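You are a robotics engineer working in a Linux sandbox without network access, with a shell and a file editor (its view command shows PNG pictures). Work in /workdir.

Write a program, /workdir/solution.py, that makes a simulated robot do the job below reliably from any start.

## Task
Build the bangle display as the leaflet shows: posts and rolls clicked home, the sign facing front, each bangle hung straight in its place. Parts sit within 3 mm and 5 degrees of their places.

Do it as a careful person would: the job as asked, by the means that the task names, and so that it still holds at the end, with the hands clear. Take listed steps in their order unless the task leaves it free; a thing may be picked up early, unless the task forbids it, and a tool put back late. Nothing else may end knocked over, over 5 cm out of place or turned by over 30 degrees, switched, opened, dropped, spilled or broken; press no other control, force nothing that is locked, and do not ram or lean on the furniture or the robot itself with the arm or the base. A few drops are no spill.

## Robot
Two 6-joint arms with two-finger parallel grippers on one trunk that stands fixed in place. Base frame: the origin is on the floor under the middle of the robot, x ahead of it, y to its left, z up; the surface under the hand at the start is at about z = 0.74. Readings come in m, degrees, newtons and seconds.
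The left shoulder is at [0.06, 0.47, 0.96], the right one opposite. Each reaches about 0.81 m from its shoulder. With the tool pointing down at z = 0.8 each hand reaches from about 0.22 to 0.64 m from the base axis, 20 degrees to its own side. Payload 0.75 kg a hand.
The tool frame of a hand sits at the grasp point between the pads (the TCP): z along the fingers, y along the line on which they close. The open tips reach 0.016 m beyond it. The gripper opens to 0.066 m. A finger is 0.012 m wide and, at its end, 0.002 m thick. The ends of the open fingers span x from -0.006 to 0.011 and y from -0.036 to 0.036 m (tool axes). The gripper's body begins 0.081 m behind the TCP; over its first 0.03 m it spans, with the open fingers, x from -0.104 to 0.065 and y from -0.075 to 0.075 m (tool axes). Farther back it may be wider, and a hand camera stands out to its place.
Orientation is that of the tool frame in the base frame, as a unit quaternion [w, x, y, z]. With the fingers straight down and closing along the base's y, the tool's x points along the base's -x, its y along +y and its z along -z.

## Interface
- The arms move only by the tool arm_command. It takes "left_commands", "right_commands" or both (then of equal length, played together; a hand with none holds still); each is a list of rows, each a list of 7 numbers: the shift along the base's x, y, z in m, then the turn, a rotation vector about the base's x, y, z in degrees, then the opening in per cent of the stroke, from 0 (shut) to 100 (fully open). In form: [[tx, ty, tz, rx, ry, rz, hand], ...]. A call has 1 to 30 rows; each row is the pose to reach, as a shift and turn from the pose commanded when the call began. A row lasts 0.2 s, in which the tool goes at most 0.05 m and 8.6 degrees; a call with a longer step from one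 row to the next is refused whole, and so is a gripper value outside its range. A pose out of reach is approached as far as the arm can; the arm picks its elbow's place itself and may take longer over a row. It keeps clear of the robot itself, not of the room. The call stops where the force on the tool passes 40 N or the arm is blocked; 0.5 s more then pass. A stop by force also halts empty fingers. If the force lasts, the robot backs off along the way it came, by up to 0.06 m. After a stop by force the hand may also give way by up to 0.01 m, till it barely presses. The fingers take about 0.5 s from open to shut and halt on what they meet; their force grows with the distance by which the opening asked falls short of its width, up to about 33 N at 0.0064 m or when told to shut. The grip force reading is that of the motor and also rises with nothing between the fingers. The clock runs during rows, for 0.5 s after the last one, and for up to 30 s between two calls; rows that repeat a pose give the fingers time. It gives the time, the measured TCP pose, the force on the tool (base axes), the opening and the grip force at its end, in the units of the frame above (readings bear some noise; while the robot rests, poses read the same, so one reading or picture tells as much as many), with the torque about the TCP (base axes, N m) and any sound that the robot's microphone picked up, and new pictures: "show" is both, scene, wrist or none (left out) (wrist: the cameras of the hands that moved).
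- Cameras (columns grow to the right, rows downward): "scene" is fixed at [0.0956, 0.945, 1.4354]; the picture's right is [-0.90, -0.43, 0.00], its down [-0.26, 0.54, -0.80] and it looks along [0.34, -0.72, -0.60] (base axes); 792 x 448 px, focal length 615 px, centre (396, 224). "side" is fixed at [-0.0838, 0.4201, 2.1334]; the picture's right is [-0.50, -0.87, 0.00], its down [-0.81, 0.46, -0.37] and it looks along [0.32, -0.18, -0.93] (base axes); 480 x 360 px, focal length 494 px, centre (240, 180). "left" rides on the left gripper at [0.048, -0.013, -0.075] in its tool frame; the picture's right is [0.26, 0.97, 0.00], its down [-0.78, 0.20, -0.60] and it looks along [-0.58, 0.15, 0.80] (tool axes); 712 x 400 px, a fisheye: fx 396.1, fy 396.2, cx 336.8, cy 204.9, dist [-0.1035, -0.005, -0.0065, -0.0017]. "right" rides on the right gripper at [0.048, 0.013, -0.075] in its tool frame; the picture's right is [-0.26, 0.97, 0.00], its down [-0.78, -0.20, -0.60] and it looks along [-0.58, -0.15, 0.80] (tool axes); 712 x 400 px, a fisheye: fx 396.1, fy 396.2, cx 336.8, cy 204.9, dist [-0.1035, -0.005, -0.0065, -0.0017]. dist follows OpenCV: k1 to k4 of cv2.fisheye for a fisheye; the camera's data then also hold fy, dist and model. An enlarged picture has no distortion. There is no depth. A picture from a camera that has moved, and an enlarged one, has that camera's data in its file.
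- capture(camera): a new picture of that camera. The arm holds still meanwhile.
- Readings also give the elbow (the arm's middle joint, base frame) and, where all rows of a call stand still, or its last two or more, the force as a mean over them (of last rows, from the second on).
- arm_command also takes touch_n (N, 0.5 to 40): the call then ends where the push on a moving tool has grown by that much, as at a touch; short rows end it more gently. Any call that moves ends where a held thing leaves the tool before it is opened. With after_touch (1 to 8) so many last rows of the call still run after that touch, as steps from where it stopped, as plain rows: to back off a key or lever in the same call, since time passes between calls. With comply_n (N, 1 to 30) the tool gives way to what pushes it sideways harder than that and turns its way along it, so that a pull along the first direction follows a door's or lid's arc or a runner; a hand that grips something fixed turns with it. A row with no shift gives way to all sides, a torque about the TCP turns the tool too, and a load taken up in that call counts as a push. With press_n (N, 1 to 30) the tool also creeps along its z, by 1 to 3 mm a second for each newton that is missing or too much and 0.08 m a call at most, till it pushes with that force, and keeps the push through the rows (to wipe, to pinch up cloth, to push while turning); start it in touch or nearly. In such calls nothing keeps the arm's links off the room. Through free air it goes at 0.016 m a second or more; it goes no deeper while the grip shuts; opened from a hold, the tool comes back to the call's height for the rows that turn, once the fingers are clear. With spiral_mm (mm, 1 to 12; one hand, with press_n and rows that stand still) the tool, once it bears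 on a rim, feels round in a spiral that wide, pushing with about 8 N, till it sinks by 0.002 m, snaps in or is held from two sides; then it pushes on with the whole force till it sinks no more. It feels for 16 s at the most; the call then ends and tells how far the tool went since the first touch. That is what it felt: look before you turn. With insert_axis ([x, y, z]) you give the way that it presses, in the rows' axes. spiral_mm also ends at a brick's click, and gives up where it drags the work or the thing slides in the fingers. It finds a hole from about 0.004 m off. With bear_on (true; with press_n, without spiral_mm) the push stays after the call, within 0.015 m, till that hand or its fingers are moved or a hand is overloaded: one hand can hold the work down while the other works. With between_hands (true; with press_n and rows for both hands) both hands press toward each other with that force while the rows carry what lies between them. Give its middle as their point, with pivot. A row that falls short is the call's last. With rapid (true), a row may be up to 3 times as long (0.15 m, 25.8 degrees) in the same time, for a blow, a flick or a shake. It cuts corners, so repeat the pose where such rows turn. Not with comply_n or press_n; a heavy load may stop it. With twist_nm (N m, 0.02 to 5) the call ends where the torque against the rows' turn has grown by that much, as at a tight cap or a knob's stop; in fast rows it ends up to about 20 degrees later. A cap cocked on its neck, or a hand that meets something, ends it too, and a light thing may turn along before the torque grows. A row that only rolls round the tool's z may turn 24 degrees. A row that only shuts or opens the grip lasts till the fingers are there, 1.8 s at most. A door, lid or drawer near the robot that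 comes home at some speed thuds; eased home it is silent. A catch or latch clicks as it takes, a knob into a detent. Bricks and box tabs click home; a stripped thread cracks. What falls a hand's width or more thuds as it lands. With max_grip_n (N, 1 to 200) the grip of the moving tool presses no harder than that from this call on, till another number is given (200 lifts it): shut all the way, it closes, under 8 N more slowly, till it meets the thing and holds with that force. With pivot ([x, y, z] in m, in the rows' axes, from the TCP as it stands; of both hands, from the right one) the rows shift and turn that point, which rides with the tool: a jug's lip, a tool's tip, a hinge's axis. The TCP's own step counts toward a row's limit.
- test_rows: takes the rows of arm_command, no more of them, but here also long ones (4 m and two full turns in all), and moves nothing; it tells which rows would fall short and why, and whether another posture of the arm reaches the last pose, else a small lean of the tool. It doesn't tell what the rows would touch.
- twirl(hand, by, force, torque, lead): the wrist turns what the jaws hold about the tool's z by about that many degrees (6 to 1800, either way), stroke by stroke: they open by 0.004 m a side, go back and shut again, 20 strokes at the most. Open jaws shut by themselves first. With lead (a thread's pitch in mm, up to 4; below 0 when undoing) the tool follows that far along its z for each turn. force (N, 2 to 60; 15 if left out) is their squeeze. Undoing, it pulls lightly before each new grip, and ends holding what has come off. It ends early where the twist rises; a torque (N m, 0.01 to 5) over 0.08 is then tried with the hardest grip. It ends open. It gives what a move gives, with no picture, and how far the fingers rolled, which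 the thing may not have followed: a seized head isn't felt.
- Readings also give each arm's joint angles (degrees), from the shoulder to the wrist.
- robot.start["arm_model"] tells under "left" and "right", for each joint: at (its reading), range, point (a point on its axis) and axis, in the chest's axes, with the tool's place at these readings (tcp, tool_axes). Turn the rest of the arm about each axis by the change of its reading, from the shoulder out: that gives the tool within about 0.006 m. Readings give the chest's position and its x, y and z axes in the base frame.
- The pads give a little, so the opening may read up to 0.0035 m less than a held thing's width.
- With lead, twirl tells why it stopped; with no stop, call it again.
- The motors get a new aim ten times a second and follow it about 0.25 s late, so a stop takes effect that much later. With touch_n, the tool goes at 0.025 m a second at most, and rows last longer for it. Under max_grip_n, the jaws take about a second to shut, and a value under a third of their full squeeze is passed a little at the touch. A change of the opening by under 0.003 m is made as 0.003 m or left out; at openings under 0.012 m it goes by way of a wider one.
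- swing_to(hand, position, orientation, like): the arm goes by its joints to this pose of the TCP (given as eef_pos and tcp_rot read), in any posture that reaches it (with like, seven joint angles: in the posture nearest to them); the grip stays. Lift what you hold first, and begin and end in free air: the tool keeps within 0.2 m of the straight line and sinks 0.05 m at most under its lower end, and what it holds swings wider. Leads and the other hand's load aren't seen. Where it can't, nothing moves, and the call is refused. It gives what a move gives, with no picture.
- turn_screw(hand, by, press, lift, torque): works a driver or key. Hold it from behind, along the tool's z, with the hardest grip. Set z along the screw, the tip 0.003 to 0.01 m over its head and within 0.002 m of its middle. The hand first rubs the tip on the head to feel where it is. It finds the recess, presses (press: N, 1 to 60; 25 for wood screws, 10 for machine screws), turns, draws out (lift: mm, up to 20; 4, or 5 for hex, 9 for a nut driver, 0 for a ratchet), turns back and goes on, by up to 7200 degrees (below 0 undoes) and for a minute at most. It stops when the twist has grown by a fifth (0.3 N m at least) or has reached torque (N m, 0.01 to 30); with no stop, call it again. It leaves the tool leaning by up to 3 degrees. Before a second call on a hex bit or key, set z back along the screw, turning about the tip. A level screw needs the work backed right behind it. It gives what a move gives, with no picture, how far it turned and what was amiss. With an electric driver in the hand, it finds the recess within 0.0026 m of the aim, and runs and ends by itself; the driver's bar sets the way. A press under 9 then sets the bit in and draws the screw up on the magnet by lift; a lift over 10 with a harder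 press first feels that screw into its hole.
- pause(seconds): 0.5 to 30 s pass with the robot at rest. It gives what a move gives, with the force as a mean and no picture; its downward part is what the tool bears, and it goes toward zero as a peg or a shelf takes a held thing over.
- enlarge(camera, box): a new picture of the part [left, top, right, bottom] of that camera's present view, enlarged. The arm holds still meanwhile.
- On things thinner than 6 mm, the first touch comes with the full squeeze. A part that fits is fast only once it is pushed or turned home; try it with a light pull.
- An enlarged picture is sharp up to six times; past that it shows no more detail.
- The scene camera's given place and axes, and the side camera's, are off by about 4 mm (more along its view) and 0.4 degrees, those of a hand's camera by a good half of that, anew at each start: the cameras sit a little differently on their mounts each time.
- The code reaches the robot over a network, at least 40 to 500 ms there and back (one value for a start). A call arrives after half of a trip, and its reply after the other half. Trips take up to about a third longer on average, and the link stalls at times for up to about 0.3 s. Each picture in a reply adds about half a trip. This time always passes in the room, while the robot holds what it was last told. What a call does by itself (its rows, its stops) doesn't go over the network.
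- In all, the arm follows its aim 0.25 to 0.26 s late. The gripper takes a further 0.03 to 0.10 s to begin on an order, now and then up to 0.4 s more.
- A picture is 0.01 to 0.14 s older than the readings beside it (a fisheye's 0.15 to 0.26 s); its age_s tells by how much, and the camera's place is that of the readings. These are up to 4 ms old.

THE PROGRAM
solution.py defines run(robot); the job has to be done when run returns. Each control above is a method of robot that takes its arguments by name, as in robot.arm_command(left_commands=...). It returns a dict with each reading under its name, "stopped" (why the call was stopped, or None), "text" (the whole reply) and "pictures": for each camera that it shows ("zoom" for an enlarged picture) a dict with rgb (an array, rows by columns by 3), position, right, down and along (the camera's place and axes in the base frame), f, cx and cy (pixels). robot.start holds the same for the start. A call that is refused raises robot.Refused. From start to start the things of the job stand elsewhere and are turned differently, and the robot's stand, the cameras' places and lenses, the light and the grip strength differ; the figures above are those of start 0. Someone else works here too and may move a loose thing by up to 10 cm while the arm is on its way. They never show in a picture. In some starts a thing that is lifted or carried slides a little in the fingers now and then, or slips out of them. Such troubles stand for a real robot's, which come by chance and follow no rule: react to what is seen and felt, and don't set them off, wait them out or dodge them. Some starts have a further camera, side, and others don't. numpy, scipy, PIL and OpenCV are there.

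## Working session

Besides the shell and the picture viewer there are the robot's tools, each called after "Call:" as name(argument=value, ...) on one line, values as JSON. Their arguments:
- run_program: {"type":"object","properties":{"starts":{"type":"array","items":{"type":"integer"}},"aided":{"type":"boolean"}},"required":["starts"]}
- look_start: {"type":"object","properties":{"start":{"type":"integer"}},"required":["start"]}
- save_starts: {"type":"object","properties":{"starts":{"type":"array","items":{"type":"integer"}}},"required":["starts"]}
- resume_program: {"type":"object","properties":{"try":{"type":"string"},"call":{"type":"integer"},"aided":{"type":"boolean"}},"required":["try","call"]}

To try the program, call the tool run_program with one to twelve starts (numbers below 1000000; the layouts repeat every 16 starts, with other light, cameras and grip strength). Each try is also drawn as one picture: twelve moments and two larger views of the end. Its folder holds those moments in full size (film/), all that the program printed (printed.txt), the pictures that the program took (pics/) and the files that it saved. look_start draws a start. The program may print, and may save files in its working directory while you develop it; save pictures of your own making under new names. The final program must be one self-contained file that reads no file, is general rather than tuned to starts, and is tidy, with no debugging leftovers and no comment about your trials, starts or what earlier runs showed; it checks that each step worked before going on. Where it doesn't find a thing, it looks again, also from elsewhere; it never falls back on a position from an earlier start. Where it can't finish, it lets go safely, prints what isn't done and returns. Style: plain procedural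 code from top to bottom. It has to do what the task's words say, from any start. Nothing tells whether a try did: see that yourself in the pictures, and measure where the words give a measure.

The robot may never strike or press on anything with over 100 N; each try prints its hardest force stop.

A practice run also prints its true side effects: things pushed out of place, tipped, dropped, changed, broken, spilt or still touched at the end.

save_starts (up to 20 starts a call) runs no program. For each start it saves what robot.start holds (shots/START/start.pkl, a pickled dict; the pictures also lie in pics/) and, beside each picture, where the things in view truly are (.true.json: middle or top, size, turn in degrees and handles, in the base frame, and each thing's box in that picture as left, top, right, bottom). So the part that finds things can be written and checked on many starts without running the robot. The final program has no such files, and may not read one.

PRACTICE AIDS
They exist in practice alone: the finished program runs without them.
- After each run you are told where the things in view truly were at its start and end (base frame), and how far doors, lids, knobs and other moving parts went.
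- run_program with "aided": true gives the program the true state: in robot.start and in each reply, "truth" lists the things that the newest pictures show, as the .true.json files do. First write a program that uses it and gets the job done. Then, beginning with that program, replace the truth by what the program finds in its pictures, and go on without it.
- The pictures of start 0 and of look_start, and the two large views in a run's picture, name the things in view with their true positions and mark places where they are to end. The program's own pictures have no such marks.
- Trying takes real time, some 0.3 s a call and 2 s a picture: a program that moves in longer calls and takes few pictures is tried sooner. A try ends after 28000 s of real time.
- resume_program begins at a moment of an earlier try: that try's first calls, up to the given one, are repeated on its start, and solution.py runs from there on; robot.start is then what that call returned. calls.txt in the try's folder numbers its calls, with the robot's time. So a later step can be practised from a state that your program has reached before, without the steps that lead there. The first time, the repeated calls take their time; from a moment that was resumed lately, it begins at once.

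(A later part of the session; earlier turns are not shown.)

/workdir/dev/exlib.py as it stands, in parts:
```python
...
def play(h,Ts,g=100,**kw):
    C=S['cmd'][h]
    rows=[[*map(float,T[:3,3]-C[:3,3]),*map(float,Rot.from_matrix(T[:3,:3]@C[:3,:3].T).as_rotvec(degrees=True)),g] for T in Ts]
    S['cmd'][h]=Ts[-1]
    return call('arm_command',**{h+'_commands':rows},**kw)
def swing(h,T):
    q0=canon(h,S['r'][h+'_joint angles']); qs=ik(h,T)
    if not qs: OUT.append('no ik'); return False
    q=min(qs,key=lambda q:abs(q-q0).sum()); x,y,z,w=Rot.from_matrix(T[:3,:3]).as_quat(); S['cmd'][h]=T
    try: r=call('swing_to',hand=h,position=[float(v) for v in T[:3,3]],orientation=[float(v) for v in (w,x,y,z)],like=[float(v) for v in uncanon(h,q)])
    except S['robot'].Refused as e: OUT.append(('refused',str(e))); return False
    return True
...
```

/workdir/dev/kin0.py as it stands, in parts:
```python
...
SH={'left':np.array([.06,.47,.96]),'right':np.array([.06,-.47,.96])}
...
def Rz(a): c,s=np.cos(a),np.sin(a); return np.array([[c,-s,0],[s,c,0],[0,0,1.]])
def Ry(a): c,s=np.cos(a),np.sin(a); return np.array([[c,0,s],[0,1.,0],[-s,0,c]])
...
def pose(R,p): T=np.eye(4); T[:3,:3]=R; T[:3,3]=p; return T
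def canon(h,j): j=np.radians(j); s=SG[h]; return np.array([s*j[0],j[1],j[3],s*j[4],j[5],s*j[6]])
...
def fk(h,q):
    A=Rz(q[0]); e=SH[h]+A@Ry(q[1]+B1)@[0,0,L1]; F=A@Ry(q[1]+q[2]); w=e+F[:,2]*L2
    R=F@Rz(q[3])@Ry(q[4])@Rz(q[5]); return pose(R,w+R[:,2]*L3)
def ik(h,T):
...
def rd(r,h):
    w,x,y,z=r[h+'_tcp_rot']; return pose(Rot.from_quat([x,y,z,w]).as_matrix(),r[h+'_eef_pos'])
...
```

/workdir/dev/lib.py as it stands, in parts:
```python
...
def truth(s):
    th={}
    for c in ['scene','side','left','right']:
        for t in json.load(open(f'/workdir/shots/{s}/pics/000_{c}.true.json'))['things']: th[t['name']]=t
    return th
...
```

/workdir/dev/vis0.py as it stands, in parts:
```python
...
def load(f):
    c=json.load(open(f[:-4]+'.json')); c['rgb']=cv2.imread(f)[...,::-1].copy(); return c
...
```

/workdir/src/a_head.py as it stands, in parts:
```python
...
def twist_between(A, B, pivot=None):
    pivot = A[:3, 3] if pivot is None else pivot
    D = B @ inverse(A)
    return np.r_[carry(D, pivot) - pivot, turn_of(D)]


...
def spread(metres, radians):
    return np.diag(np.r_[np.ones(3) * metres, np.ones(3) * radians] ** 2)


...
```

```bash
cd /workdir && python3 - <<'E'
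exec(open('dev/lib.py').read())
for s in range(16):
    th=truth(s)
    print(s,' '.join(f"{n.split()[0][:3]}{n.split()[-1][:1]}({t['centre'][0]:.2f},{t['centre'][1]:.2f},{t['yaw']:.0f}{'L' if 'roll' in n and t['tilt']>40 else ''})" for n,t in sorted(th.items()) if n.split()[-1] not in('calculator','box')))
E
cat > dev/an7.py <<'E'
exec(open('dev/lib.py').read())
import importlib.util
sp=importlib.util.spec_from_file_location('k','dev/kin0.py'); K=importlib.util.module_from_spec(sp); sp.loader.exec_module(K)
D=pickle.load(open('/tmp/kin.pkl','rb'))
def frames(h,q):
    A=K.Rz(q[0]); e=K.SH[h]+A@K.Ry(q[1]+K.B1)@[0,0,K.L1]; F=A@K.Ry(q[1]+q[2]); w=e+F[:,2]*K.L2; G=F@K.Rz(q[3]); R=G@K.Ry(q[4])@K.Rz(q[5])
    return [(K.SH[h],Z),(K.SH[h],A[:,1]),(e,A[:,1]),(w,F[:,2]),(w,G[:,1]),(w,R[:,2])],e,w
def grav(h,q,T):
    fr,e,w=frames(h,q); ms=[(.8,(K.SH[h]+e)/2,1),(.6,(e+w)/2,2),(.7,w+T[:3,2]*.07,5)]
    return np.array([sum(m*np.cross(p-o,-9.81*Z)@a for m,p,l in ms if l>=j) for j,(o,a) in enumerate(fr)])
for s in [3,4]:
  for h in ['left','right']:
    d=[x for x in D if x[0]==s and x[1]==h]
    for name,use in [('joint','j'),('joint+cam','jc'),('joint+cam+base','jcb'),('+grav','jcbg'),('joint+cam+grav','jcg'),('+baserot','jcbr'),('+gain','jcbk'),('all','jcbgrk'),('+sin','jcbs')]:
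        A=[];b=[];W=[]
        for _,_,j,Tt,Ttrue,sh,cov,Tc in d:
            q=K.canon(h,j); fr,e,w=frames(h,q); p=Tt[:3,3]; R=Tt[:3,:3]
            J=np.array([np.r_[np.cross(a,p-o),a] for o,a in fr]).T; cols=[];pr=[]
            if 'j' in use: cols+=[J]; pr+=[3*DEG]*6
            if 'c' in use: cols+=[np.r_[R,0*R],np.array([np.r_[np.cross(R[:,i],p-Tc[:3,3]),R[:,i]] for i in range(3)]).T]; pr+=[.002]*3+[.3*DEG]*3
            if 'b' in use: cols+=[np.eye(6)[:,:3]]; pr+=[.02]*3
            if 'r' in use: cols+=[np.array([np.r_[np.cross(a,p-K.SH[h]),a] for a in (X,Y)]).T]; pr+=[2*DEG]*2
            if 'g' in use: cols+=[(J*grav(h,q,Tt))[:,1:5]]; pr+=[1*DEG]*4
            if 'k' in use: cols+=[J*q]; pr+=[.03]*6
            if 's' in use: cols+=[J*np.sin(q),J*np.cos(q)]; pr+=[2*DEG]*12
            A.append(np.hstack(cols)); b.append(twist_between(Tt,Ttrue)); W.append(np.linalg.inv(cov+spread(.0004,.1*DEG)))
        pr=np.array(pr); H=sum(a.T@w@a for a,w in zip(A,W))+np.diag(1/pr**2); g=sum(a.T@w@v for a,w,v in zip(A,W,b)); x=np.linalg.solve(H,g)
        res=np.array([v-a@x for a,v in zip(A,b)])
        loo=np.array([v-a@np.linalg.solve(H-a.T@w@a,g-a.T@w@v) for a,w,v in zip(A,W,b)])
        print(s,h,name.ljust(16),'res',res[:,:3].std(0)*1e3,res[:,3:].std(0)/DEG,'loo',np.sqrt((loo[:,:3]**2).mean(0))*1e3,np.sqrt((loo[:,3:]**2).mean(0))/DEG)
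        if name in('joint+cam+base','all'): print('    ',x[:6]/DEG,x[6:9]*1e3,x[9:12]/DEG,x[12:15]*1e3,x[15:]/DEG)
E
python3 dev/an7.py
```

```text
0 blar(0.48,0.43,100L) blub(0.26,0.29,-97) crer(0.52,-0.08,-85) greb(0.36,0.43,-5) leal(0.67,0.41,-91) marp(0.46,0.15,-90) nams(0.36,0.27,-97) orab(0.27,0.01,99) pinb(0.26,-0.11,-111) shop(0.41,0.31,-178) talp(0.39,-0.10,-25)
1 blar(0.58,0.27,58L) blub(0.31,0.20,17) crer(0.61,-0.15,-84) greb(0.34,0.37,-115) marp(0.51,0.05,-90) nams(0.32,0.08,74) orab(0.29,-0.13,-86) pinb(0.32,-0.28,-110) shop(0.43,0.21,155) talp(0.45,-0.18,-27)
2 blar(0.64,0.20,-104L) blub(0.41,0.11,-147) crer(0.61,-0.19,-68) greb(0.37,0.26,-82) marp(0.56,0.00,-90) nams(0.41,-0.00,-89) orab(0.39,-0.13,-79) pinb(0.39,-0.28,-94) shop(0.52,0.24,171) talp(0.48,-0.27,1)
3 blar(0.48,0.22,-119) blub(0.26,0.15,-94) crer(0.55,-0.19,-77) greb(0.40,0.38,-167) marp(0.46,0.00,-90) nams(0.31,0.01,-28) orab(0.30,-0.16,-83) pinb(0.39,-0.36,-116) shop(0.39,0.20,179) talp(0.48,-0.23,0)
4 blar(0.54,0.24,-100) blub(0.31,0.19,-103) crer(0.56,-0.18,-86) greb(0.32,0.30,-108) marp(0.51,0.05,-90) nams(0.34,0.00,-97) orab(0.36,-0.12,-97) pinb(0.35,-0.23,-150) shop(0.41,0.13,178) talp(0.48,-0.21,22)
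5 blar(0.44,0.28,-90) blub(0.28,0.20,133) crer(0.56,-0.14,-104) greb(0.36,0.34,-69) leal(0.70,0.31,-79) marp(0.46,0.05,-90) nams(0.29,0.10,160) orab(0.31,-0.03,161) pinb(0.32,-0.30,-75) shop(0.51,0.20,148) talp(0.42,-0.17,-16)
6 blar(0.53,0.20,-92) blub(0.30,0.17,-67) crer(0.54,-0.24,-97) greb(0.35,0.32,-145) marp(0.46,0.00,-90) nams(0.31,0.01,172) orab(0.31,-0.14,-6) pinb(0.29,-0.27,-93) shop(0.45,0.18,151) talp(0.46,-0.28,18)
7 blar(0.67,0.17,-75) blub(0.38,0.17,-118) crer(0.67,-0.23,-105) greb(0.38,0.29,-108) marp(0.56,0.00,-90) nams(0.38,0.04,137) orab(0.42,-0.14,-114) pinb(0.41,-0.25,-175) shop(0.48,0.22,176) talp(0.54,-0.25,9)
8 blar(0.50,0.25,-115L) blub(0.33,0.16,-88) crer(0.58,-0.19,-93) greb(0.37,0.33,176) marp(0.46,0.00,-90) nams(0.32,0.08,-28) orab(0.40,-0.23,-86) pinb(0.28,-0.17,-116) shop(0.41,0.22,-178) talp(0.51,-0.22,-8)
9 blar(0.59,0.26,-78) blub(0.30,0.24,-90) crer(0.63,-0.19,-55) greb(0.41,0.42,95) marp(0.51,0.05,-90) nams(0.37,0.04,165) orab(0.30,-0.06,85) pinb(0.38,-0.17,-60) shop(0.42,0.22,-169) talp(0.48,-0.20,11)
10 blar(0.48,0.26,-97) blub(0.28,0.15,154) crer(0.56,-0.16,-116) greb(0.29,0.27,-58) marp(0.46,0.05,-90) nams(0.29,-0.02,-23) orab(0.27,-0.10,-79) pinb(0.29,-0.27,-90) shop(0.39,0.28,-174) talp(0.41,-0.18,33)
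11 blar(0.71,0.24,-104) blub(0.43,0.18,-93) crer(0.68,-0.15,-96) greb(0.48,0.40,156) marp(0.60,0.05,-90) nams(0.44,0.08,-75) orab(0.43,-0.09,60) pinb(0.44,-0.24,-92) shop(0.54,0.21,165) talp(0.52,-0.20,-6)
12 blar(0.68,0.30,-94) blub(0.43,0.20,-71) crer(0.63,-0.19,-122) greb(0.55,0.40,36) marp(0.60,0.05,-90) nams(0.41,0.00,54) orab(0.40,-0.12,-91) pinb(0.44,-0.23,-69) shop(0.57,0.27,-150) talp(0.53,-0.20,8)
13 blar(0.52,0.25,110L) blub(0.31,0.20,-104) crer(0.63,-0.11,-109) greb(0.42,0.40,-110) leal(0.76,0.38,-94) marp(0.51,0.05,-90) nams(0.32,0.09,151) orab(0.37,-0.13,-96) pinb(0.31,-0.25,-68) shop(0.44,0.25,169) talp(0.48,-0.22,4)
14 blar(0.63,0.23,-88) blub(0.47,0.17,57) crer(0.62,-0.26,110L) greb(0.43,0.34,-83) marp(0.56,0.00,-90) nams(0.40,0.05,-173) orab(0.40,-0.16,-157) pinb(0.40,-0.29,-97) shop(0.56,0.23,175) talp(0.49,-0.27,1)
15 blar(0.57,0.24,-112) blub(0.31,0.13,-107) crer(0.46,-0.17,-94) greb(0.37,0.41,-37) marp(0.46,0.05,-90) nams(0.26,0.02,-93) orab(0.27,-0.08,-100) pinb(0.28,-0.25,154) shop(0.38,0.24,-148) talp(0.40,-0.18,6)
3 left joint            res [0.76 0.64 1.13] [0.12 0.17 0.09] loo [0.84 0.73 1.19] [0.13 0.17 0.1 ]
3 left joint+cam        res [0.53 0.5  1.08] [0.16 0.16 0.08] loo [0.61 0.58 1.16] [0.17 0.17 0.09]
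3 left joint+cam+base   res [0.58 0.51 1.09] [0.15 0.17 0.08] loo [0.65 0.57 1.24] [0.17 0.18 0.1 ]
     [ 0.67  0.32 -0.12 -2.41 -0.38 -1.75] [ 1.15 -0.57 -0.01] [ 0.04 -0.09 -0.01] [-0.19  1.43  0.67] []
3 left +grav            res [0.56 0.49 1.09] [0.15 0.16 0.08] loo [0.64 0.58 1.29] [0.16 0.18 0.11]
3 left joint+cam+grav   res [0.53 0.49 1.06] [0.16 0.16 0.08] loo [0.62 0.55 1.19] [0.17 0.17 0.1 ]
3 left +baserot         res [0.53 0.53 1.09] [0.14 0.16 0.08] loo [0.6  0.63 1.26] [0.17 0.18 0.1 ]
3 left +gain            res [0.58 0.51 1.06] [0.15 0.17 0.08] loo [0.67 0.61 1.29] [0.17 0.19 0.11]
3 left all              res [0.49 0.57 1.01] [0.15 0.16 0.08] loo [0.6  0.73 1.3 ] [0.18 0.19 0.12]
     [ 0.85 -0.11 -0.46 -2.4  -0.46 -1.59] [ 1.16 -0.55  0.08] [-0.04 -0.09 -0.01] [-1.79  1.41  0.8 ] [-0.19  0.    0.15 -0.1  -0.61  0.32  0.02 -0.32  0.25 -0.19  0.14  0.04]
3 left +sin             res [0.56 0.51 1.07] [0.15 0.18 0.08] loo [0.68 0.63 1.39] [0.16 0.21 0.14]
3 right joint            res [1.36 1.53 1.19] [0.16 0.18 0.1 ] loo [1.65 1.63 1.38] [0.24 0.25 0.22]
3 right joint+cam        res [0.58 1.18 1.07] [0.19 0.25 0.14] loo [0.7  1.69 1.34] [0.4  0.3  0.15]
3 right joint+cam+base   res [0.73 0.68 0.97] [0.15 0.2  0.11] loo [0.88 0.8  1.08] [0.18 0.25 0.12]
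     [-0.29  0.26  0.53 -0.33  1.15 -1.22] [ 0.68 -1.16  1.91] [0.18 0.03 0.02] [2.96 1.78 2.72] []
3 right +grav            res [0.72 0.69 0.98] [0.13 0.2  0.11] loo [0.86 0.79 1.11] [0.15 0.24 0.13]
3 right joint+cam+grav   res [0.59 1.16 1.15] [0.16 0.23 0.15] loo [0.68 1.54 1.39] [0.34 0.27 0.16]
3 right +baserot         res [0.53 0.43 0.87] [0.11 0.17 0.1 ] loo [0.62 0.49 0.96] [0.12 0.19 0.11]
3 right +gain            res [0.71 0.74 0.99] [0.14 0.19 0.1 ] loo [0.88 0.88 1.14] [0.18 0.24 0.13]
3 right all              res [0.55 0.39 0.86] [0.1  0.15 0.08] loo [0.68 0.48 1.05] [0.12 0.19 0.12]
     [ 0.04  0.09  0.39 -0.26  1.12 -0.71] [ 0.23 -1.25  1.96] [-0.09  0.03  0.03] [ 6.15 -0.39  3.37] [-0.06 -0.48  0.11 -0.04  0.08 -0.05  0.18 -0.38  0.13 -0.03  0.09 -0.02]
3 right +sin             res [0.72 0.75 0.94] [0.14 0.19 0.1 ] loo [0.9  0.92 1.2 ] [0.18 0.24 0.14]
4 left joint            res [1.52 1.36 1.81] [0.43 0.34 0.54] loo [1.81 1.68 2.39] [0.47 0.52 0.64]
4 left joint+cam        res [0.97 1.37 1.83] [0.49 0.36 0.51] loo [1.06 1.66 1.99] [0.5  0.42 0.57]
4 left joint+cam+base   res [1.28 1.27 1.74] [0.47 0.38 0.47] loo [1.52 1.45 2.04] [0.51 0.46 0.52]
     [-0.57  0.27 -0.6   1.86  2.03 -3.66] [ 2.87  0.63 -7.33] [-0.13  0.07 -0.08] [ 5.69 -0.61 -8.41] []
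4 left +grav            res [1.28 0.87 1.74] [0.36 0.28 0.45] loo [1.55 1.23 1.97] [0.39 0.35 0.52]
4 left joint+cam+grav   res [1.16 1.26 1.69] [0.38 0.25 0.45] loo [1.3  1.6  2.03] [0.41 0.33 0.51]
4 left +baserot         res [1.37 0.95 1.79] [0.38 0.3  0.47] loo [1.7  1.2  1.94] [0.42 0.36 0.52]
4 left +gain            res [1.24 0.82 1.73] [0.34 0.33 0.43] loo [1.45 1.05 1.97] [0.38 0.44 0.56]
4 left all              res [1.3  0.74 1.79] [0.34 0.32 0.42] loo [1.6  0.96 2.16] [0.39 0.46 0.56]
     [-0.3  -2.04  1.43  1.97  2.79 -3.89] [ 1.2   0.13 -1.96] [-0.2   0.02 -0.06] [ 6.93 -1.14 -3.93] [ 1.13  1.1   0.1  -0.32 -1.08 -1.42  0.44 -0.72 -0.38 -0.69 -0.59 -0.04]
4 left +sin             res [1.23 0.82 1.81] [0.37 0.33 0.42] loo [1.61 1.17 2.39] [0.5 0.6 0.7]
4 right joint            res [0.76 1.1  1.06] [0.34 0.34 0.38] loo [1.97 1.18 2.41] [0.39 0.77 0.52]
4 right joint+cam        res [0.9  0.81 1.1 ] [0.26 0.33 0.38] loo [1.75 0.97 2.18] [0.37 0.67 0.46]
4 right joint+cam+base   res [0.57 0.83 1.  ] [0.25 0.23 0.4 ] loo [0.86 1.08 1.1 ] [0.28 0.29 0.45]
     [ 1.06  0.91 -0.55 -1.47  1.57 -1.49] [ 0.04  0.85 -0.09] [-0.1   0.05 -0.04] [11.24 -1.62  3.93] []
4 right +grav            res [0.5  0.88 0.97] [0.25 0.24 0.39] loo [0.88 1.2  1.1 ] [0.28 0.32 0.47]
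4 right joint+cam+grav   res [0.89 0.76 1.25] [0.27 0.33 0.37] loo [1.73 0.95 2.25] [0.42 0.66 0.46]
4 right +baserot         res [0.47 0.72 1.01] [0.26 0.25 0.39] loo [0.79 0.92 1.1 ] [0.3  0.31 0.44]
4 right +gain            res [0.6  0.83 0.93] [0.21 0.2  0.35] loo [0.94 1.06 1.1 ] [0.25 0.27 0.45]
4 right all              res [0.48 0.71 0.92] [0.22 0.19 0.35] loo [0.92 1.03 1.16] [0.28 0.28 0.49]
     [ 1.27  0.65 -1.32 -1.63  1.64 -1.67] [-0.12  0.99  0.27] [ 0.03  0.15 -0.04] [ 8.6  -3.26  5.34] [-0.26  0.42  0.02 -0.11 -0.4   0.19 -0.34  0.41  0.3  -0.36  0.   -0.02]
4 right +sin             res [0.53 0.8  1.03] [0.22 0.21 0.34] loo [0.9  1.07 1.32] [0.3  0.31 0.46]
```

```bash
cd /workdir && cat > dev/an8.py <<'E'
src=open('dev/an7.py').read().split('for s in [3,4]')[0]; exec(src)
for s in [3,4]:
  for h in ['left','right']:
    d=[x for x in D if x[0]==s and x[1]==h]; qp=None
    for _,_,j,Tt,Ttrue,sh,cov,Tc in d:
        q=K.canon(h,j); fr,e,w=frames(h,q); p=Tt[:3,3]; R=Tt[:3,:3]
        J=np.array([np.r_[np.cross(a,p-o),a] for o,a in fr]).T
        dq=np.linalg.solve(J,twist_between(Tt,Ttrue)); Ji=np.linalg.inv(J); sd=np.sqrt(np.diag(Ji@cov@Ji.T))
        print(s,h[0],'dq',dq/DEG,'g',grav(h,q,Tt)[1:5],'mv',np.sign(q-qp).astype(int) if qp is not None else '','q',np.degrees(q).round().astype(int),'sd%.2f'%(sd.max()/DEG)); qp=q
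E
python3 dev/an8.py
```

```text
3 l dq [ 0.79 -0.3   0.77 -2.51 -0.77 -1.59] g [ 6.23  2.78  0.1  -0.07] mv  q [-44  31  74 -12  83  18] sd0.53
3 l dq [ 0.74 -0.4   0.95 -2.52 -0.88 -1.55] g [ 6.14  2.83  0.1  -0.05] mv [ 1 -1 -1  0  1  1] q [-44  29  73 -12  83  18] sd0.63
3 l dq [ 0.58 -0.2   0.86 -2.26 -0.96 -2.06] g [ 6.48  2.7  -0.16 -0.08] mv [-1  1  1  1 -1 -1] q [-78  37  73  21  79 -53] sd0.58
3 l dq [ 0.63 -0.39  0.1  -2.68  0.11 -1.23] g [ 4.72  2.64 -0.25 -0.07] mv [ 1 -1  1  1 -1  1] q [-71  13 104  39  66  19] sd0.56
3 l dq [ 0.82 -0.32  0.75 -2.37 -0.67 -1.67] g [ 6.52  2.83 -0.1  -0.08] mv [ 1  1 -1 -1  1  1] q [-57  35  64  12  90  26] sd0.73
3 l dq [ 0.81  0.05 -0.12 -2.75  0.11 -1.73] g [ 7.31  2.84  0.06 -0.09] mv [ 1  1 -1 -1  1 -1] q [-56  50  37  -8 105 -29] sd1.70
3 l dq [ 0.68 -0.22  0.35 -2.47 -0.13 -1.8 ] g [ 5.35  2.65 -0.06  0.03] mv [-1 -1  1  1 -1  1] q [-59  21  97  10  59   1] sd0.49
3 l dq [ 0.65 -0.62  1.53 -2.33 -1.22 -1.52] g [ 7.32  2.82  0.18 -0.07] mv [ 1  1 -1 -1  1 -1] q [-47  51  31 -23 109 -38] sd2.63
3 l dq [ 0.72  0.    0.37 -2.69 -0.63 -1.32] g [5.85 2.76 0.23 0.03] mv [ 1 -1  1 -1 -1 -1] q [-44  26  93 -48  46 -51] sd0.88
3 l dq [ 0.6   0.06 -0.   -2.03 -0.45 -2.17] g [4.49 2.93 0.1  0.21] mv [-1 -1  1  1 -1 -1] q [-54   6 112 -42  21 -77] sd2.10
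3 l dq [ 0.41 -0.13  0.52 -2.34 -0.41 -2.1 ] g [ 4.99  2.36 -0.23 -0.14] mv [-1  1 -1  1  1  1] q [-82  20 105  39  68 -27] sd0.51
3 l dq [ 0.84  0.03  0.15 -2.53 -0.48 -1.52] g [ 5.68  2.98 -0.19  0.14] mv [ 1  1 -1  1 -1  1] q [-61  21  92  44  38 124] sd1.18
3 l dq [ 0.77 -0.2   0.2  -2.5  -0.1  -1.44] g [ 5.5   2.8  -0.05 -0.03] mv [ 1  0 -1 -1  1 -1] q [-54  21  86   6  76  25] sd0.65
3 l dq [ 0.87  0.52 -1.   -2.53  0.47 -0.94] g [ 6.67  2.82 -0.26 -0.11] mv [-1  1 -1  1  1  1] q [-69  38  55  33 102  45] sd1.62
3 l dq [ 0.75 -0.08  0.12 -2.6  -0.2  -1.69] g [ 6.47  2.79 -0.39 -0.11] mv [-1 -1  1  1 -1  1] q [-79  35  72  58  85  75] sd1.05
3 r dq [-0.08  0.92 -0.69 -0.79  1.78 -0.71] g [ 6.17  3.06 -0.19  0.12] mv  q [51 26 70 25 68 79] sd1.33
3 r dq [-0.    0.99 -0.86 -0.84  1.77 -0.47] g [ 6.17  3.08 -0.19  0.13] mv [ 1 -1 -1  1 -1  1] q [51 26 69 25 68 79] sd1.27
3 r dq [ 0.02  0.52 -0.14 -0.77  1.31 -0.85] g [ 7.07  2.93 -0.23  0.01] mv [-1  1 -1  1  1 -1] q [46 43 42 30 94 65] sd2.03
3 r dq [-0.64  0.45 -0.38 -0.8   2.27 -1.05] g [ 3.96  2.63 -0.09  0.14] mv [ 1 -1  1 -1 -1 -1] q [ 54   4 119  22  37  14] sd0.85
3 r dq [-0.28  0.83 -0.51 -0.74  1.72 -1.16] g [ 6.1   2.87  0.01 -0.05] mv [ 1  1 -1 -1  1  1] q [62 28 69 -1 89 22] sd0.93
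3 r dq [-0.33  1.03 -1.21 -0.54  2.32 -0.86] g [ 7.14  2.9  -0.11 -0.03] mv [-1  1 -1  1 -1  1] q [53 45 51 14 88 46] sd0.82
3 r dq [-0.45  0.74 -0.14 -0.41  1.5  -1.4 ] g [ 4.83  2.73 -0.14  0.12] mv [-1 -1  1  1 -1 -1] q [ 53  13 107  31  39  35] sd0.70
3 r dq [-0.7   0.75 -0.11 -0.12  1.4  -1.79] g [ 4.84  2.56 -0.04  0.22] mv [ 1  1  1 -1 -1  1] q [ 60  15 113  17  22  45] sd0.92
3 r dq [-0.55  0.58  0.39 -0.47  0.8  -1.61] g [5.2  2.75 0.01 0.17] mv [ 1  1 -1 -1  1  1] q [ 66  18 101  -2  41  66] sd0.49
3 r dq [-0.73  0.91 -1.08  0.02  1.69 -2.27] g [ 5.23  2.69  0.25 -0.02] mv [-1  1 -1 -1  1 -1] q [ 64  19 100 -45  55 -49] sd0.74
3 r dq [-0.08  0.64 -0.47 -1.05  1.31 -0.23] g [ 4.63  2.38 -0.18  0.29] mv [-1 -1  1 -1 -1 -1] q [  38   15  121  -70  -35 -158] sd0.93
3 r dq [-0.23  0.49 -0.72 -2.54  1.23  1.63] g [ 4.73  2.4  -0.17  0.22] mv [ 1  1 -1 -1  1 -1] q [  43   16  119  -80  -30 -169] sd1.06
3 r dq [-0.43  1.15 -1.15  0.01  1.47 -2.19] g [5.57 2.96 0.28 0.04] mv [ 1  1 -1  1  1  1] q [  68   20   91  -54   51 -105] sd1.02
3 r dq [-0.44  0.91 -0.69  0.01  1.21 -2.  ] g [ 5.36  2.75  0.23 -0.06] mv [-1  1  1 -1 -1  1] q [ 67  20 103 -72  37 -93] sd1.10
3 r dq [-0.51  0.65 -0.37 -0.58  2.01 -1.46] g [ 5.4   2.81  0.03 -0.02] mv [-1 -1 -1  1  1  1] q [63 19 87 -4 76 17] sd0.59
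4 l dq [-0.25  0.8  -1.66  2.35  2.6  -4.35] g [ 6.25  2.81  0.09 -0.07] mv  q [-36  31  71 -11  86  25] sd0.66
4 l dq [-0.1   1.01 -1.7   2.16  2.57 -3.73] g [ 6.22  2.83  0.09 -0.06] mv [ 1 -1 -1 -1 -1  1] q [-36  30  71 -11  86  26] sd0.70
4 l dq [-0.07  0.31 -0.54  1.39  1.78 -2.63] g [ 6.01  2.6  -0.16 -0.07] mv [-1  1  1  1 -1 -1] q [-71  31  85  23  72 -49] sd0.54
4 l dq [ 0.03  0.52 -1.14  1.46  1.99 -3.06] g [ 4.39  2.65 -0.23 -0.03] mv [ 1 -1  1  1 -1  1] q [-60   9 110  40  60  26] sd0.66
4 l dq [-0.17  1.22 -2.88  2.61  4.07 -2.59] g [ 6.36  2.83 -0.11 -0.06] mv [ 1  1 -1 -1  1  1] q [-49  32  68  13  87  33] sd0.78
4 l dq [-0.3   0.99 -1.68  2.4   2.36 -3.2 ] g [ 7.15  2.84  0.05 -0.1 ] mv [ 1  1 -1 -1  1 -1] q [-49  46  43  -6 103 -22] sd1.24
4 l dq [-0.01  0.68 -1.6   1.76  3.02 -3.39] g [ 5.19  2.63 -0.05  0.04] mv [-1 -1  1  1 -1  1] q [-49  19 100   9  56  11] sd0.54
4 l dq [-0.17  1.26 -2.18  2.18  2.44 -4.05] g [ 7.34  2.79  0.17 -0.09] mv [ 1  1 -1 -1  1 -1] q [-40  52  28 -23 113 -31] sd3.07
4 l dq [-0.09  2.12 -4.7   1.93  3.1  -2.5 ] g [ 7.6   2.79 -0.29 -0.11] mv [-1  1 -1  1 -1  1] q [-62  59  28  40 111  61] sd2.94
4 l dq [-0.16  0.75 -1.14  2.56  2.46 -3.54] g [ 5.93  2.74  0.25 -0.01] mv [ 1 -1  1 -1 -1 -1] q [-35  28  90 -48  53 -45] sd0.93
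4 l dq [-0.03  1.51 -2.23  3.86  3.61 -4.9 ] g [4.39 2.89 0.16 0.11] mv [-1 -1  1 -1 -1 -1] q [-42   6 113 -53  29 -59] sd2.06
4 l dq [-0.32 -0.09 -0.42  1.1   2.13 -3.41] g [ 4.5   2.33 -0.22 -0.12] mv [-1  1  1  1  1  1] q [-73  14 114  42  61 -23] sd0.61
4 l dq [-0.56  0.46 -0.14  3.21  1.13 -5.18] g [ 5.48  2.98 -0.14  0.19] mv [ 1  1 -1 -1 -1  1] q [-52  18  96  39  31 134] sd1.19
4 l dq [-0.18  0.83 -1.36  2.54  1.98 -2.6 ] g [ 5.38  2.83 -0.05 -0.01] mv [ 1  1 -1 -1  1 -1] q [-44  19  87   6  75  34] sd0.77
4 l dq [-0.07  0.7  -1.13  1.54  1.51 -3.27] g [ 6.3   2.83 -0.27 -0.09] mv [-1  1 -1  1  1  1] q [-61  32  66  34  94  49] sd1.17
4 r dq [-0.16  2.48 -4.22 -1.3   4.06 -2.17] g [ 6.94  3.06 -0.17  0.11] mv  q [52 38 51 21 76 70] sd1.44
4 r dq [-0.1   2.7  -4.45 -1.23  3.85 -1.97] g [ 6.93  3.08 -0.17  0.13] mv [ 0 -1 -1  1 -1  1] q [52 38 50 21 76 70] sd1.54
4 r dq [-0.08  3.85 -6.86 -1.17  5.04 -1.49] g [ 7.38  3.04 -0.18  0.14] mv [-1  1 -1  1  1  1] q [50 47 34 23 82 85] sd2.75
4 r dq [ 0.01  1.46 -2.63 -1.86  3.38 -1.82] g [ 5.06  2.74 -0.1   0.13] mv [ 1 -1  1 -1 -1 -1] q [ 52  16 103  21  43  15] sd0.73
4 r dq [ 0.04  3.5  -6.08 -1.43  4.47 -2.62] g [ 7.29  2.86  0.01 -0.05] mv [ 1  1 -1 -1  1  1] q [ 60  49  32  -1 105  20] sd2.57
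4 r dq [-0.13  1.82 -2.79 -1.82  3.27 -2.38] g [ 5.89  2.86 -0.14  0.13] mv [-1 -1  1  1 -1  1] q [52 25 89 28 45 38] sd0.57
4 r dq [-0.26  1.37 -2.33 -0.58  3.23 -3.24] g [ 5.84  2.75 -0.06  0.22] mv [ 1  1  1 -1 -1  1] q [58 26 95 16 29 45] sd0.68
4 r dq [-0.13  1.49 -2.09 -0.96  2.08 -3.06] g [6.66 2.93 0.04 0.08] mv [ 1  1 -1 -1  1  1] q [65 36 69 -5 66 50] sd0.67
4 r dq [-0.15  1.18 -1.68 -0.97  1.36 -2.62] g [6.34 2.85 0.25 0.02] mv [-1 -1  1 -1 -1 -1] q [ 61  32  80 -42  59 -57] sd0.63
4 r dq [-0.02  1.58 -2.5  -3.63  1.34  0.59] g [ 5.65  2.61 -0.2   0.22] mv [-1 -1  1 -1 -1 -1] q [  40   25  104  -79  -32 -147] sd0.94
4 r dq [-0.2   1.4  -2.46 -4.01  0.2   1.27] g [ 5.75  2.65 -0.19  0.13] mv [ 1  1 -1 -1  1 -1] q [  44   26  102  -92  -29 -154] sd1.02
4 r dq [-0.46  0.68 -0.69 -1.22 -0.   -3.38] g [6.63 3.1  0.29 0.1 ] mv [ 1  1 -1  1  1  1] q [  64   33   70  -48   54 -115] sd1.10
4 r dq [-0.38  1.07 -2.01  0.65  1.37 -4.29] g [6.4  2.93 0.23 0.03] mv [-1 -1  1 -1 -1  1] q [  64   32   84  -62   38 -106] sd0.96
4 r dq [-0.04  2.09 -3.82 -1.57  4.03 -3.37] g [ 6.43  2.92  0.03 -0.  ] mv [-1  1 -1  1  1  1] q [60 32 65 -3 84 14] sd0.97
4 r dq [-0.42  0.93 -1.69 -0.39  1.46 -3.51] g [ 4.95  2.55  0.24 -0.08] mv [ 1 -1  1 -1 -1 -1] q [ 63  17 110 -66  44 -26] sd0.89
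```

```bash
cd /workdir && cat > dev/ex3.py <<'E'
def body(robot):
    swing('right',pose(Rz(.3)@Ry(np.pi),[.3,-.45,1.05]))
    h='left'; rng=np.random.default_rng(1)
    for T in [pose(Rz(-.5)@Ry(np.pi-1),[.5,.08,.93])]:
      swing(h,T); q0=ik(h,T)[0]
      for mode in range(7):
        E=[]
        for k in range(7):
            q=q0+rng.normal(0,.006,6); w=np.radians([.35,.75,-.75,.55,.4,.55]); pre=[q+w*rng.uniform(-1.8,1.8,6)]*2
            if mode==0: path=[q]*2
            if mode==1: path=[q+w*2.2*a for a in [1,-.85,.7,-.55,.4,-.25,.1,0]]
            if mode==2: path=[q+w*2.2*a for a in [1,1,-.8,-.8,.6,.6,-.45,-.45,.3,.3,-.15,-.15,0]]
            if mode==3: path=[q+w*3*a for a in [.5,1,1,.8,.6,.4,.2,0,0]]
            if mode==4: path=[q+w*3*a for a in [.5,1,1,1,0,0]]
            if mode==5: path=[q+w*3*a for a in [.5,1,1,*np.linspace(1,0,16),0]]
            if mode==6: path=[q+w*1.6*a for a in np.linspace(1,.3,20)*(-1)**np.arange(20)]+[q]
            r=play(h,[fk(h,v) for v in [q]+pre+[q]+path]); M=rd(r,h); qm=min(ik(h,M),key=lambda v:abs(v-q).sum())
            E.append(np.r_[np.degrees(qm-q),(M-fk(h,q))[:3,3]*1e3])
        OUT.append((mode,np.mean(E,0).round(2).tolist(),np.std(E,0).round(2).tolist()))
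      for step,n in [(.15,16),(.5,8),(-.5,12)]:
        for k in range(n):
          q=q-w*step; r=play(h,[fk(h,q)]); M=rd(r,h); qm=min(ik(h,M),key=lambda v:abs(v-q).sum()); OUT.append((step,np.degrees(qm-q).round(2).tolist(),r[h+'_contact_force']))
E
cat dev/kin0.py dev/exlib.py dev/ex3.py > solution.py
```

```text
(no output)
```

Call:
run_program(starts=[2,4], aided=true)

```text
start 2: the program ran to its end; ended at 219 s after 87 calls; force stops 0; side effects: none; picture: runs/007_start2/film.png
truly, at the start (base frame, m): orange bangle middle [0.389, -0.129, 0.745], turned -79.0 degrees; blue bangle middle [0.407, 0.114, 0.745], turned -147.0 degrees; pink bangle middle [0.389, -0.278, 0.745], turned -94.0 degrees; green bangle middle [0.371, 0.26, 0.745], turned -82.0 degrees; name sign middle [0.41, -0.001, 0.76], turned -89.0 degrees; short post middle [0.515, 0.238, 0.747], turned 171.0 degrees; black roll middle [0.644, 0.195, 0.753], turned -104.0 degrees; tall post middle [0.479, -0.266, 0.748], turned 1.0 degrees; cream roll middle [0.608, -0.194, 0.759], turned -68.0 degrees; marble plinth middle [0.555, 0.0, 0.752], turned -90.0 degrees
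truly, at the end (base frame, m): orange bangle middle [0.389, -0.129, 0.745], turned -79.0 degrees; blue bangle middle [0.407, 0.114, 0.745], turned -147.0 degrees; pink bangle middle [0.389, -0.278, 0.745], turned -94.0 degrees; green bangle middle [0.371, 0.26, 0.745], turned -82.0 degrees; name sign middle [0.41, -0.001, 0.76], turned -89.0 degrees; short post middle [0.515, 0.238, 0.747], turned 171.0 degrees; black roll middle [0.644, 0.195, 0.753], turned -104.0 degrees; tall post middle [0.479, -0.266, 0.748], turned 1.0 degrees; cream roll middle [0.608, -0.194, 0.759], turned -68.0 degrees; marble plinth middle [0.555, 0.0, 0.752], turned -90.0 degrees; leaflet middle [0.892, 0.143, 0.873], turned -108.0 degrees

start 4: the program ran to its end; ended at 211 s after 87 calls; force stops 0; side effects: none; picture: runs/007_start4/film.png
truly, at the start (base frame, m): orange bangle middle [0.356, -0.118, 0.745], turned -97.0 degrees; blue bangle middle [0.306, 0.189, 0.745], turned -103.0 degrees; pink bangle middle [0.346, -0.232, 0.745], turned -150.0 degrees; green bangle middle [0.319, 0.302, 0.745], turned -108.0 degrees; name sign middle [0.34, 0.002, 0.76], turned -97.0 degrees; short post middle [0.408, 0.127, 0.747], turned 178.0 degrees; black roll middle [0.536, 0.238, 0.759], turned -100.0 degrees; tall post middle [0.485, -0.214, 0.748], turned 22.0 degrees; cream roll middle [0.564, -0.182, 0.759], turned -86.0 degrees; marble plinth middle [0.505, 0.05, 0.752], turned -90.0 degrees
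truly, at the end (base frame, m): orange bangle middle [0.356, -0.118, 0.745], turned -97.0 degrees; blue bangle middle [0.306, 0.189, 0.745], turned -103.0 degrees; pink bangle middle [0.346, -0.232, 0.745], turned -150.0 degrees; green bangle middle [0.319, 0.302, 0.745], turned -108.0 degrees; name sign middle [0.34, 0.002, 0.76], turned -97.0 degrees; short post middle [0.408, 0.127, 0.747], turned 178.0 degrees; black roll middle [0.536, 0.238, 0.759], turned -100.0 degrees; tall post middle [0.485, -0.214, 0.748], turned 22.0 degrees; cream roll middle [0.564, -0.182, 0.759], turned -86.0 degrees; marble plinth middle [0.505, 0.05, 0.752], turned -90.0 degrees; leaflet middle [0.701, 0.277, 0.873], turned -93.0 degrees
```

```bash
cd /workdir && cat runs/007_start2/out.txt; echo; head -7 runs/007_start4/out.txt
```

```text
(0, [-0.12, 1.24, 0.37, -0.35, 0.06, 0.24, -2.61, 1.31, -15.42], [0.17, 0.36, 0.17, 0.74, 0.1, 0.64, 1.14, 1.68, 3.4])
(1, [0.07, 1.24, 0.59, -0.01, 0.01, -0.08, -2.04, 3.26, -16.85], [0.08, 0.05, 0.1, 0.54, 0.16, 0.53, 0.71, 0.31, 0.54])
(2, [-0.0, 1.12, 0.81, -0.04, -0.12, -0.2, -3.54, 3.16, -17.18], [0.11, 0.08, 0.1, 0.85, 0.13, 0.82, 0.79, 0.92, 1.12])
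(3, [0.27, 1.83, 0.13, 0.01, 0.03, 0.08, 0.54, 3.51, -19.55], [0.08, 0.05, 0.11, 0.58, 0.13, 0.62, 0.55, 0.58, 0.47])
(4, [0.18, 1.74, 0.11, -0.2, 0.05, 0.3, 0.06, 2.88, -18.6], [0.1, 0.1, 0.09, 0.85, 0.12, 0.67, 0.81, 0.57, 0.68])
(5, [0.22, 1.86, 0.1, 0.03, 0.07, -0.09, 0.43, 3.22, -19.6], [0.07, 0.06, 0.08, 0.56, 0.08, 0.5, 0.46, 0.77, 0.27])
(6, [0.05, 1.13, 0.6, -0.04, -0.13, -0.01, -2.54, 2.82, -15.82], [0.04, 0.15, 0.1, 0.73, 0.09, 0.66, 0.71, 0.44, 1.92])
(0.15, [0.03, 1.29, 0.6, -0.18, 0.1, 0.05], [0.7, 0.4, -0.8])
(0.15, [0.16, 1.36, 0.48, -0.26, -0.0, 0.55], [2.2, -2.4, -1.1])
(0.15, [0.12, 1.51, 0.34, -1.47, 0.12, 1.28], [2.0, -0.7, -1.7])
(0.15, [0.15, 1.57, 0.2, -1.7, -0.19, 1.86], [1.9, -2.8, -1.9])
(0.15, [0.21, 1.68, 0.16, -0.63, -0.22, 0.79], [4.3, -4.3, -2.6])
(0.15, [0.3, 1.75, 0.07, -0.44, -0.18, 0.54], [3.8, -3.7, -2.8])
(0.15, [0.3, 1.79, -0.05, -0.88, 0.02, 1.17], [4.9, -4.0, -2.9])
(0.15, [0.23, 1.75, -0.06, -2.13, 0.07, 1.9], [3.3, -2.6, -2.5])
(0.15, [0.27, 1.84, -0.15, -2.08, 0.14, 2.01], [3.2, -3.3, -2.4])
(0.15, [0.25, 1.77, -0.23, -1.71, 0.01, 1.93], [4.5, -5.5, -2.4])
(0.15, [0.26, 1.7, -0.06, -1.08, 0.07, 1.29], [3.9, -3.9, -3.7])
(0.15, [0.23, 1.77, -0.09, -0.35, 0.03, 0.34], [2.8, -3.1, -1.7])
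(0.15, [0.06, 1.85, -0.01, 0.23, 0.26, -0.23], [4.5, -4.2, -2.7])
(0.15, [0.15, 1.73, 0.05, -0.69, -0.45, 0.73], [3.3, -4.9, -3.0])
(0.15, [0.17, 1.84, -0.0, -0.59, -0.28, 0.81], [2.1, -3.6, -1.4])
(0.15, [0.22, 1.88, -0.06, -0.34, -0.2, 0.48], [4.4, -4.1, -2.1])
(0.5, [0.27, 1.93, -0.25, -1.48, 0.04, 1.52], [4.2, -3.5, -3.5])
(0.5, [0.22, 1.82, -0.09, -0.56, 0.2, 0.77], [3.2, -3.7, -3.4])
(0.5, [0.35, 1.75, 0.06, 0.87, -0.0, -0.73], [4.3, -4.2, -3.2])
(0.5, [0.36, 1.75, -0.11, -0.38, -0.06, 0.48], [3.8, -3.9, -2.3])
(0.5, [0.34, 1.91, -0.23, -0.42, 0.08, 0.44], [5.0, -4.3, -2.2])
(0.5, [0.33, 1.8, -0.13, -0.18, 0.13, 0.1], [4.2, -4.6, -2.2])
(0.5, [0.34, 1.87, -0.28, -0.72, 0.15, 0.8], [3.9, -3.8, -2.7])
(0.5, [0.37, 1.89, -0.41, -1.83, 0.11, 2.04], [3.5, -2.6, -2.8])
(-0.5, [0.25, 1.48, 0.05, -1.89, -0.41, 1.56], [1.1, -0.9, -1.5])
(-0.5, [0.08, 1.1, 0.37, -1.86, -0.04, 1.69], [-0.5, 1.2, -0.9])
(-0.5, [-0.12, 0.74, 0.66, -1.42, 0.26, 1.38], [-1.9, 2.6, 1.9])
(-0.5, [-0.29, 0.46, 0.89, -0.57, 0.12, 0.47], [-3.4, 2.4, 1.9])
(-0.5, [-0.1, 0.47, 1.0, 0.19, -0.16, -0.13], [-2.8, 2.8, 2.0])
(-0.5, [-0.16, 0.57, 0.73, -0.74, 0.05, 0.47], [-4.5, 3.7, 1.4])
(-0.5, [-0.17, 0.57, 0.82, -0.37, -0.21, 0.08], [-2.9, 3.0, 2.0])
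(-0.5, [-0.09, 0.5, 0.81, -0.43, -0.3, 0.07], [-3.6, 3.3, 1.3])
(-0.5, [-0.0, 0.38, 1.11, 0.73, -0.38, -0.65], [-2.9, 4.1, 1.4])
(-0.5, [-0.14, 0.34, 1.11, 0.26, -0.41, -0.32], [-4.3, 3.3, 1.5])
(-0.5, [-0.12, 0.2, 1.26, 0.35, -0.39, -0.66], [-3.4, 2.8, 2.6])
(-0.5, [-0.07, 0.41, 1.01, 0.04, -0.34, -0.26], [-3.6, 3.3, 0.7])
(0, [-0.08, 1.23, 0.37, 0.68, -0.06, -0.7, -2.25, 0.84, -14.71], [0.13, 0.41, 0.14, 0.93, 0.25, 0.89, 0.9, 1.53, 4.68])
(1, [0.1, 1.35, 0.55, -0.2, 0.07, 0.11, -1.72, 3.61, -17.75], [0.08, 0.11, 0.12, 0.61, 0.14, 0.6, 0.84, 0.72, 1.28])
(2, [-0.01, 1.2, 0.61, -0.16, -0.18, 0.1, -3.16, 2.28, -16.78], [0.12, 0.12, 0.13, 0.83, 0.09, 0.8, 0.71, 0.81, 1.12])
(3, [0.33, 1.78, 0.34, 0.61, -0.02, -0.58, 0.41, 4.39, -20.15], [0.07, 0.06, 0.09, 0.48, 0.1, 0.44, 0.41, 0.56, 0.31])
(4, [0.34, 1.87, 0.2, 0.31, 0.08, -0.23, 0.98, 4.42, -20.24], [0.08, 0.14, 0.18, 0.61, 0.19, 0.71, 0.59, 0.62, 0.43])
(5, [0.28, 1.86, 0.1, -0.57, 0.12, 0.68, 0.67, 4.08, -20.1], [0.05, 0.09, 0.15, 0.61, 0.17, 0.6, 0.46, 0.63, 0.39])
(6, [0.03, 1.21, 0.57, 0.21, -0.17, -0.29, -2.61, 2.4, -16.34], [0.09, 0.17, 0.06, 0.53, 0.09, 0.46, 0.58, 0.84, 1.34])
```

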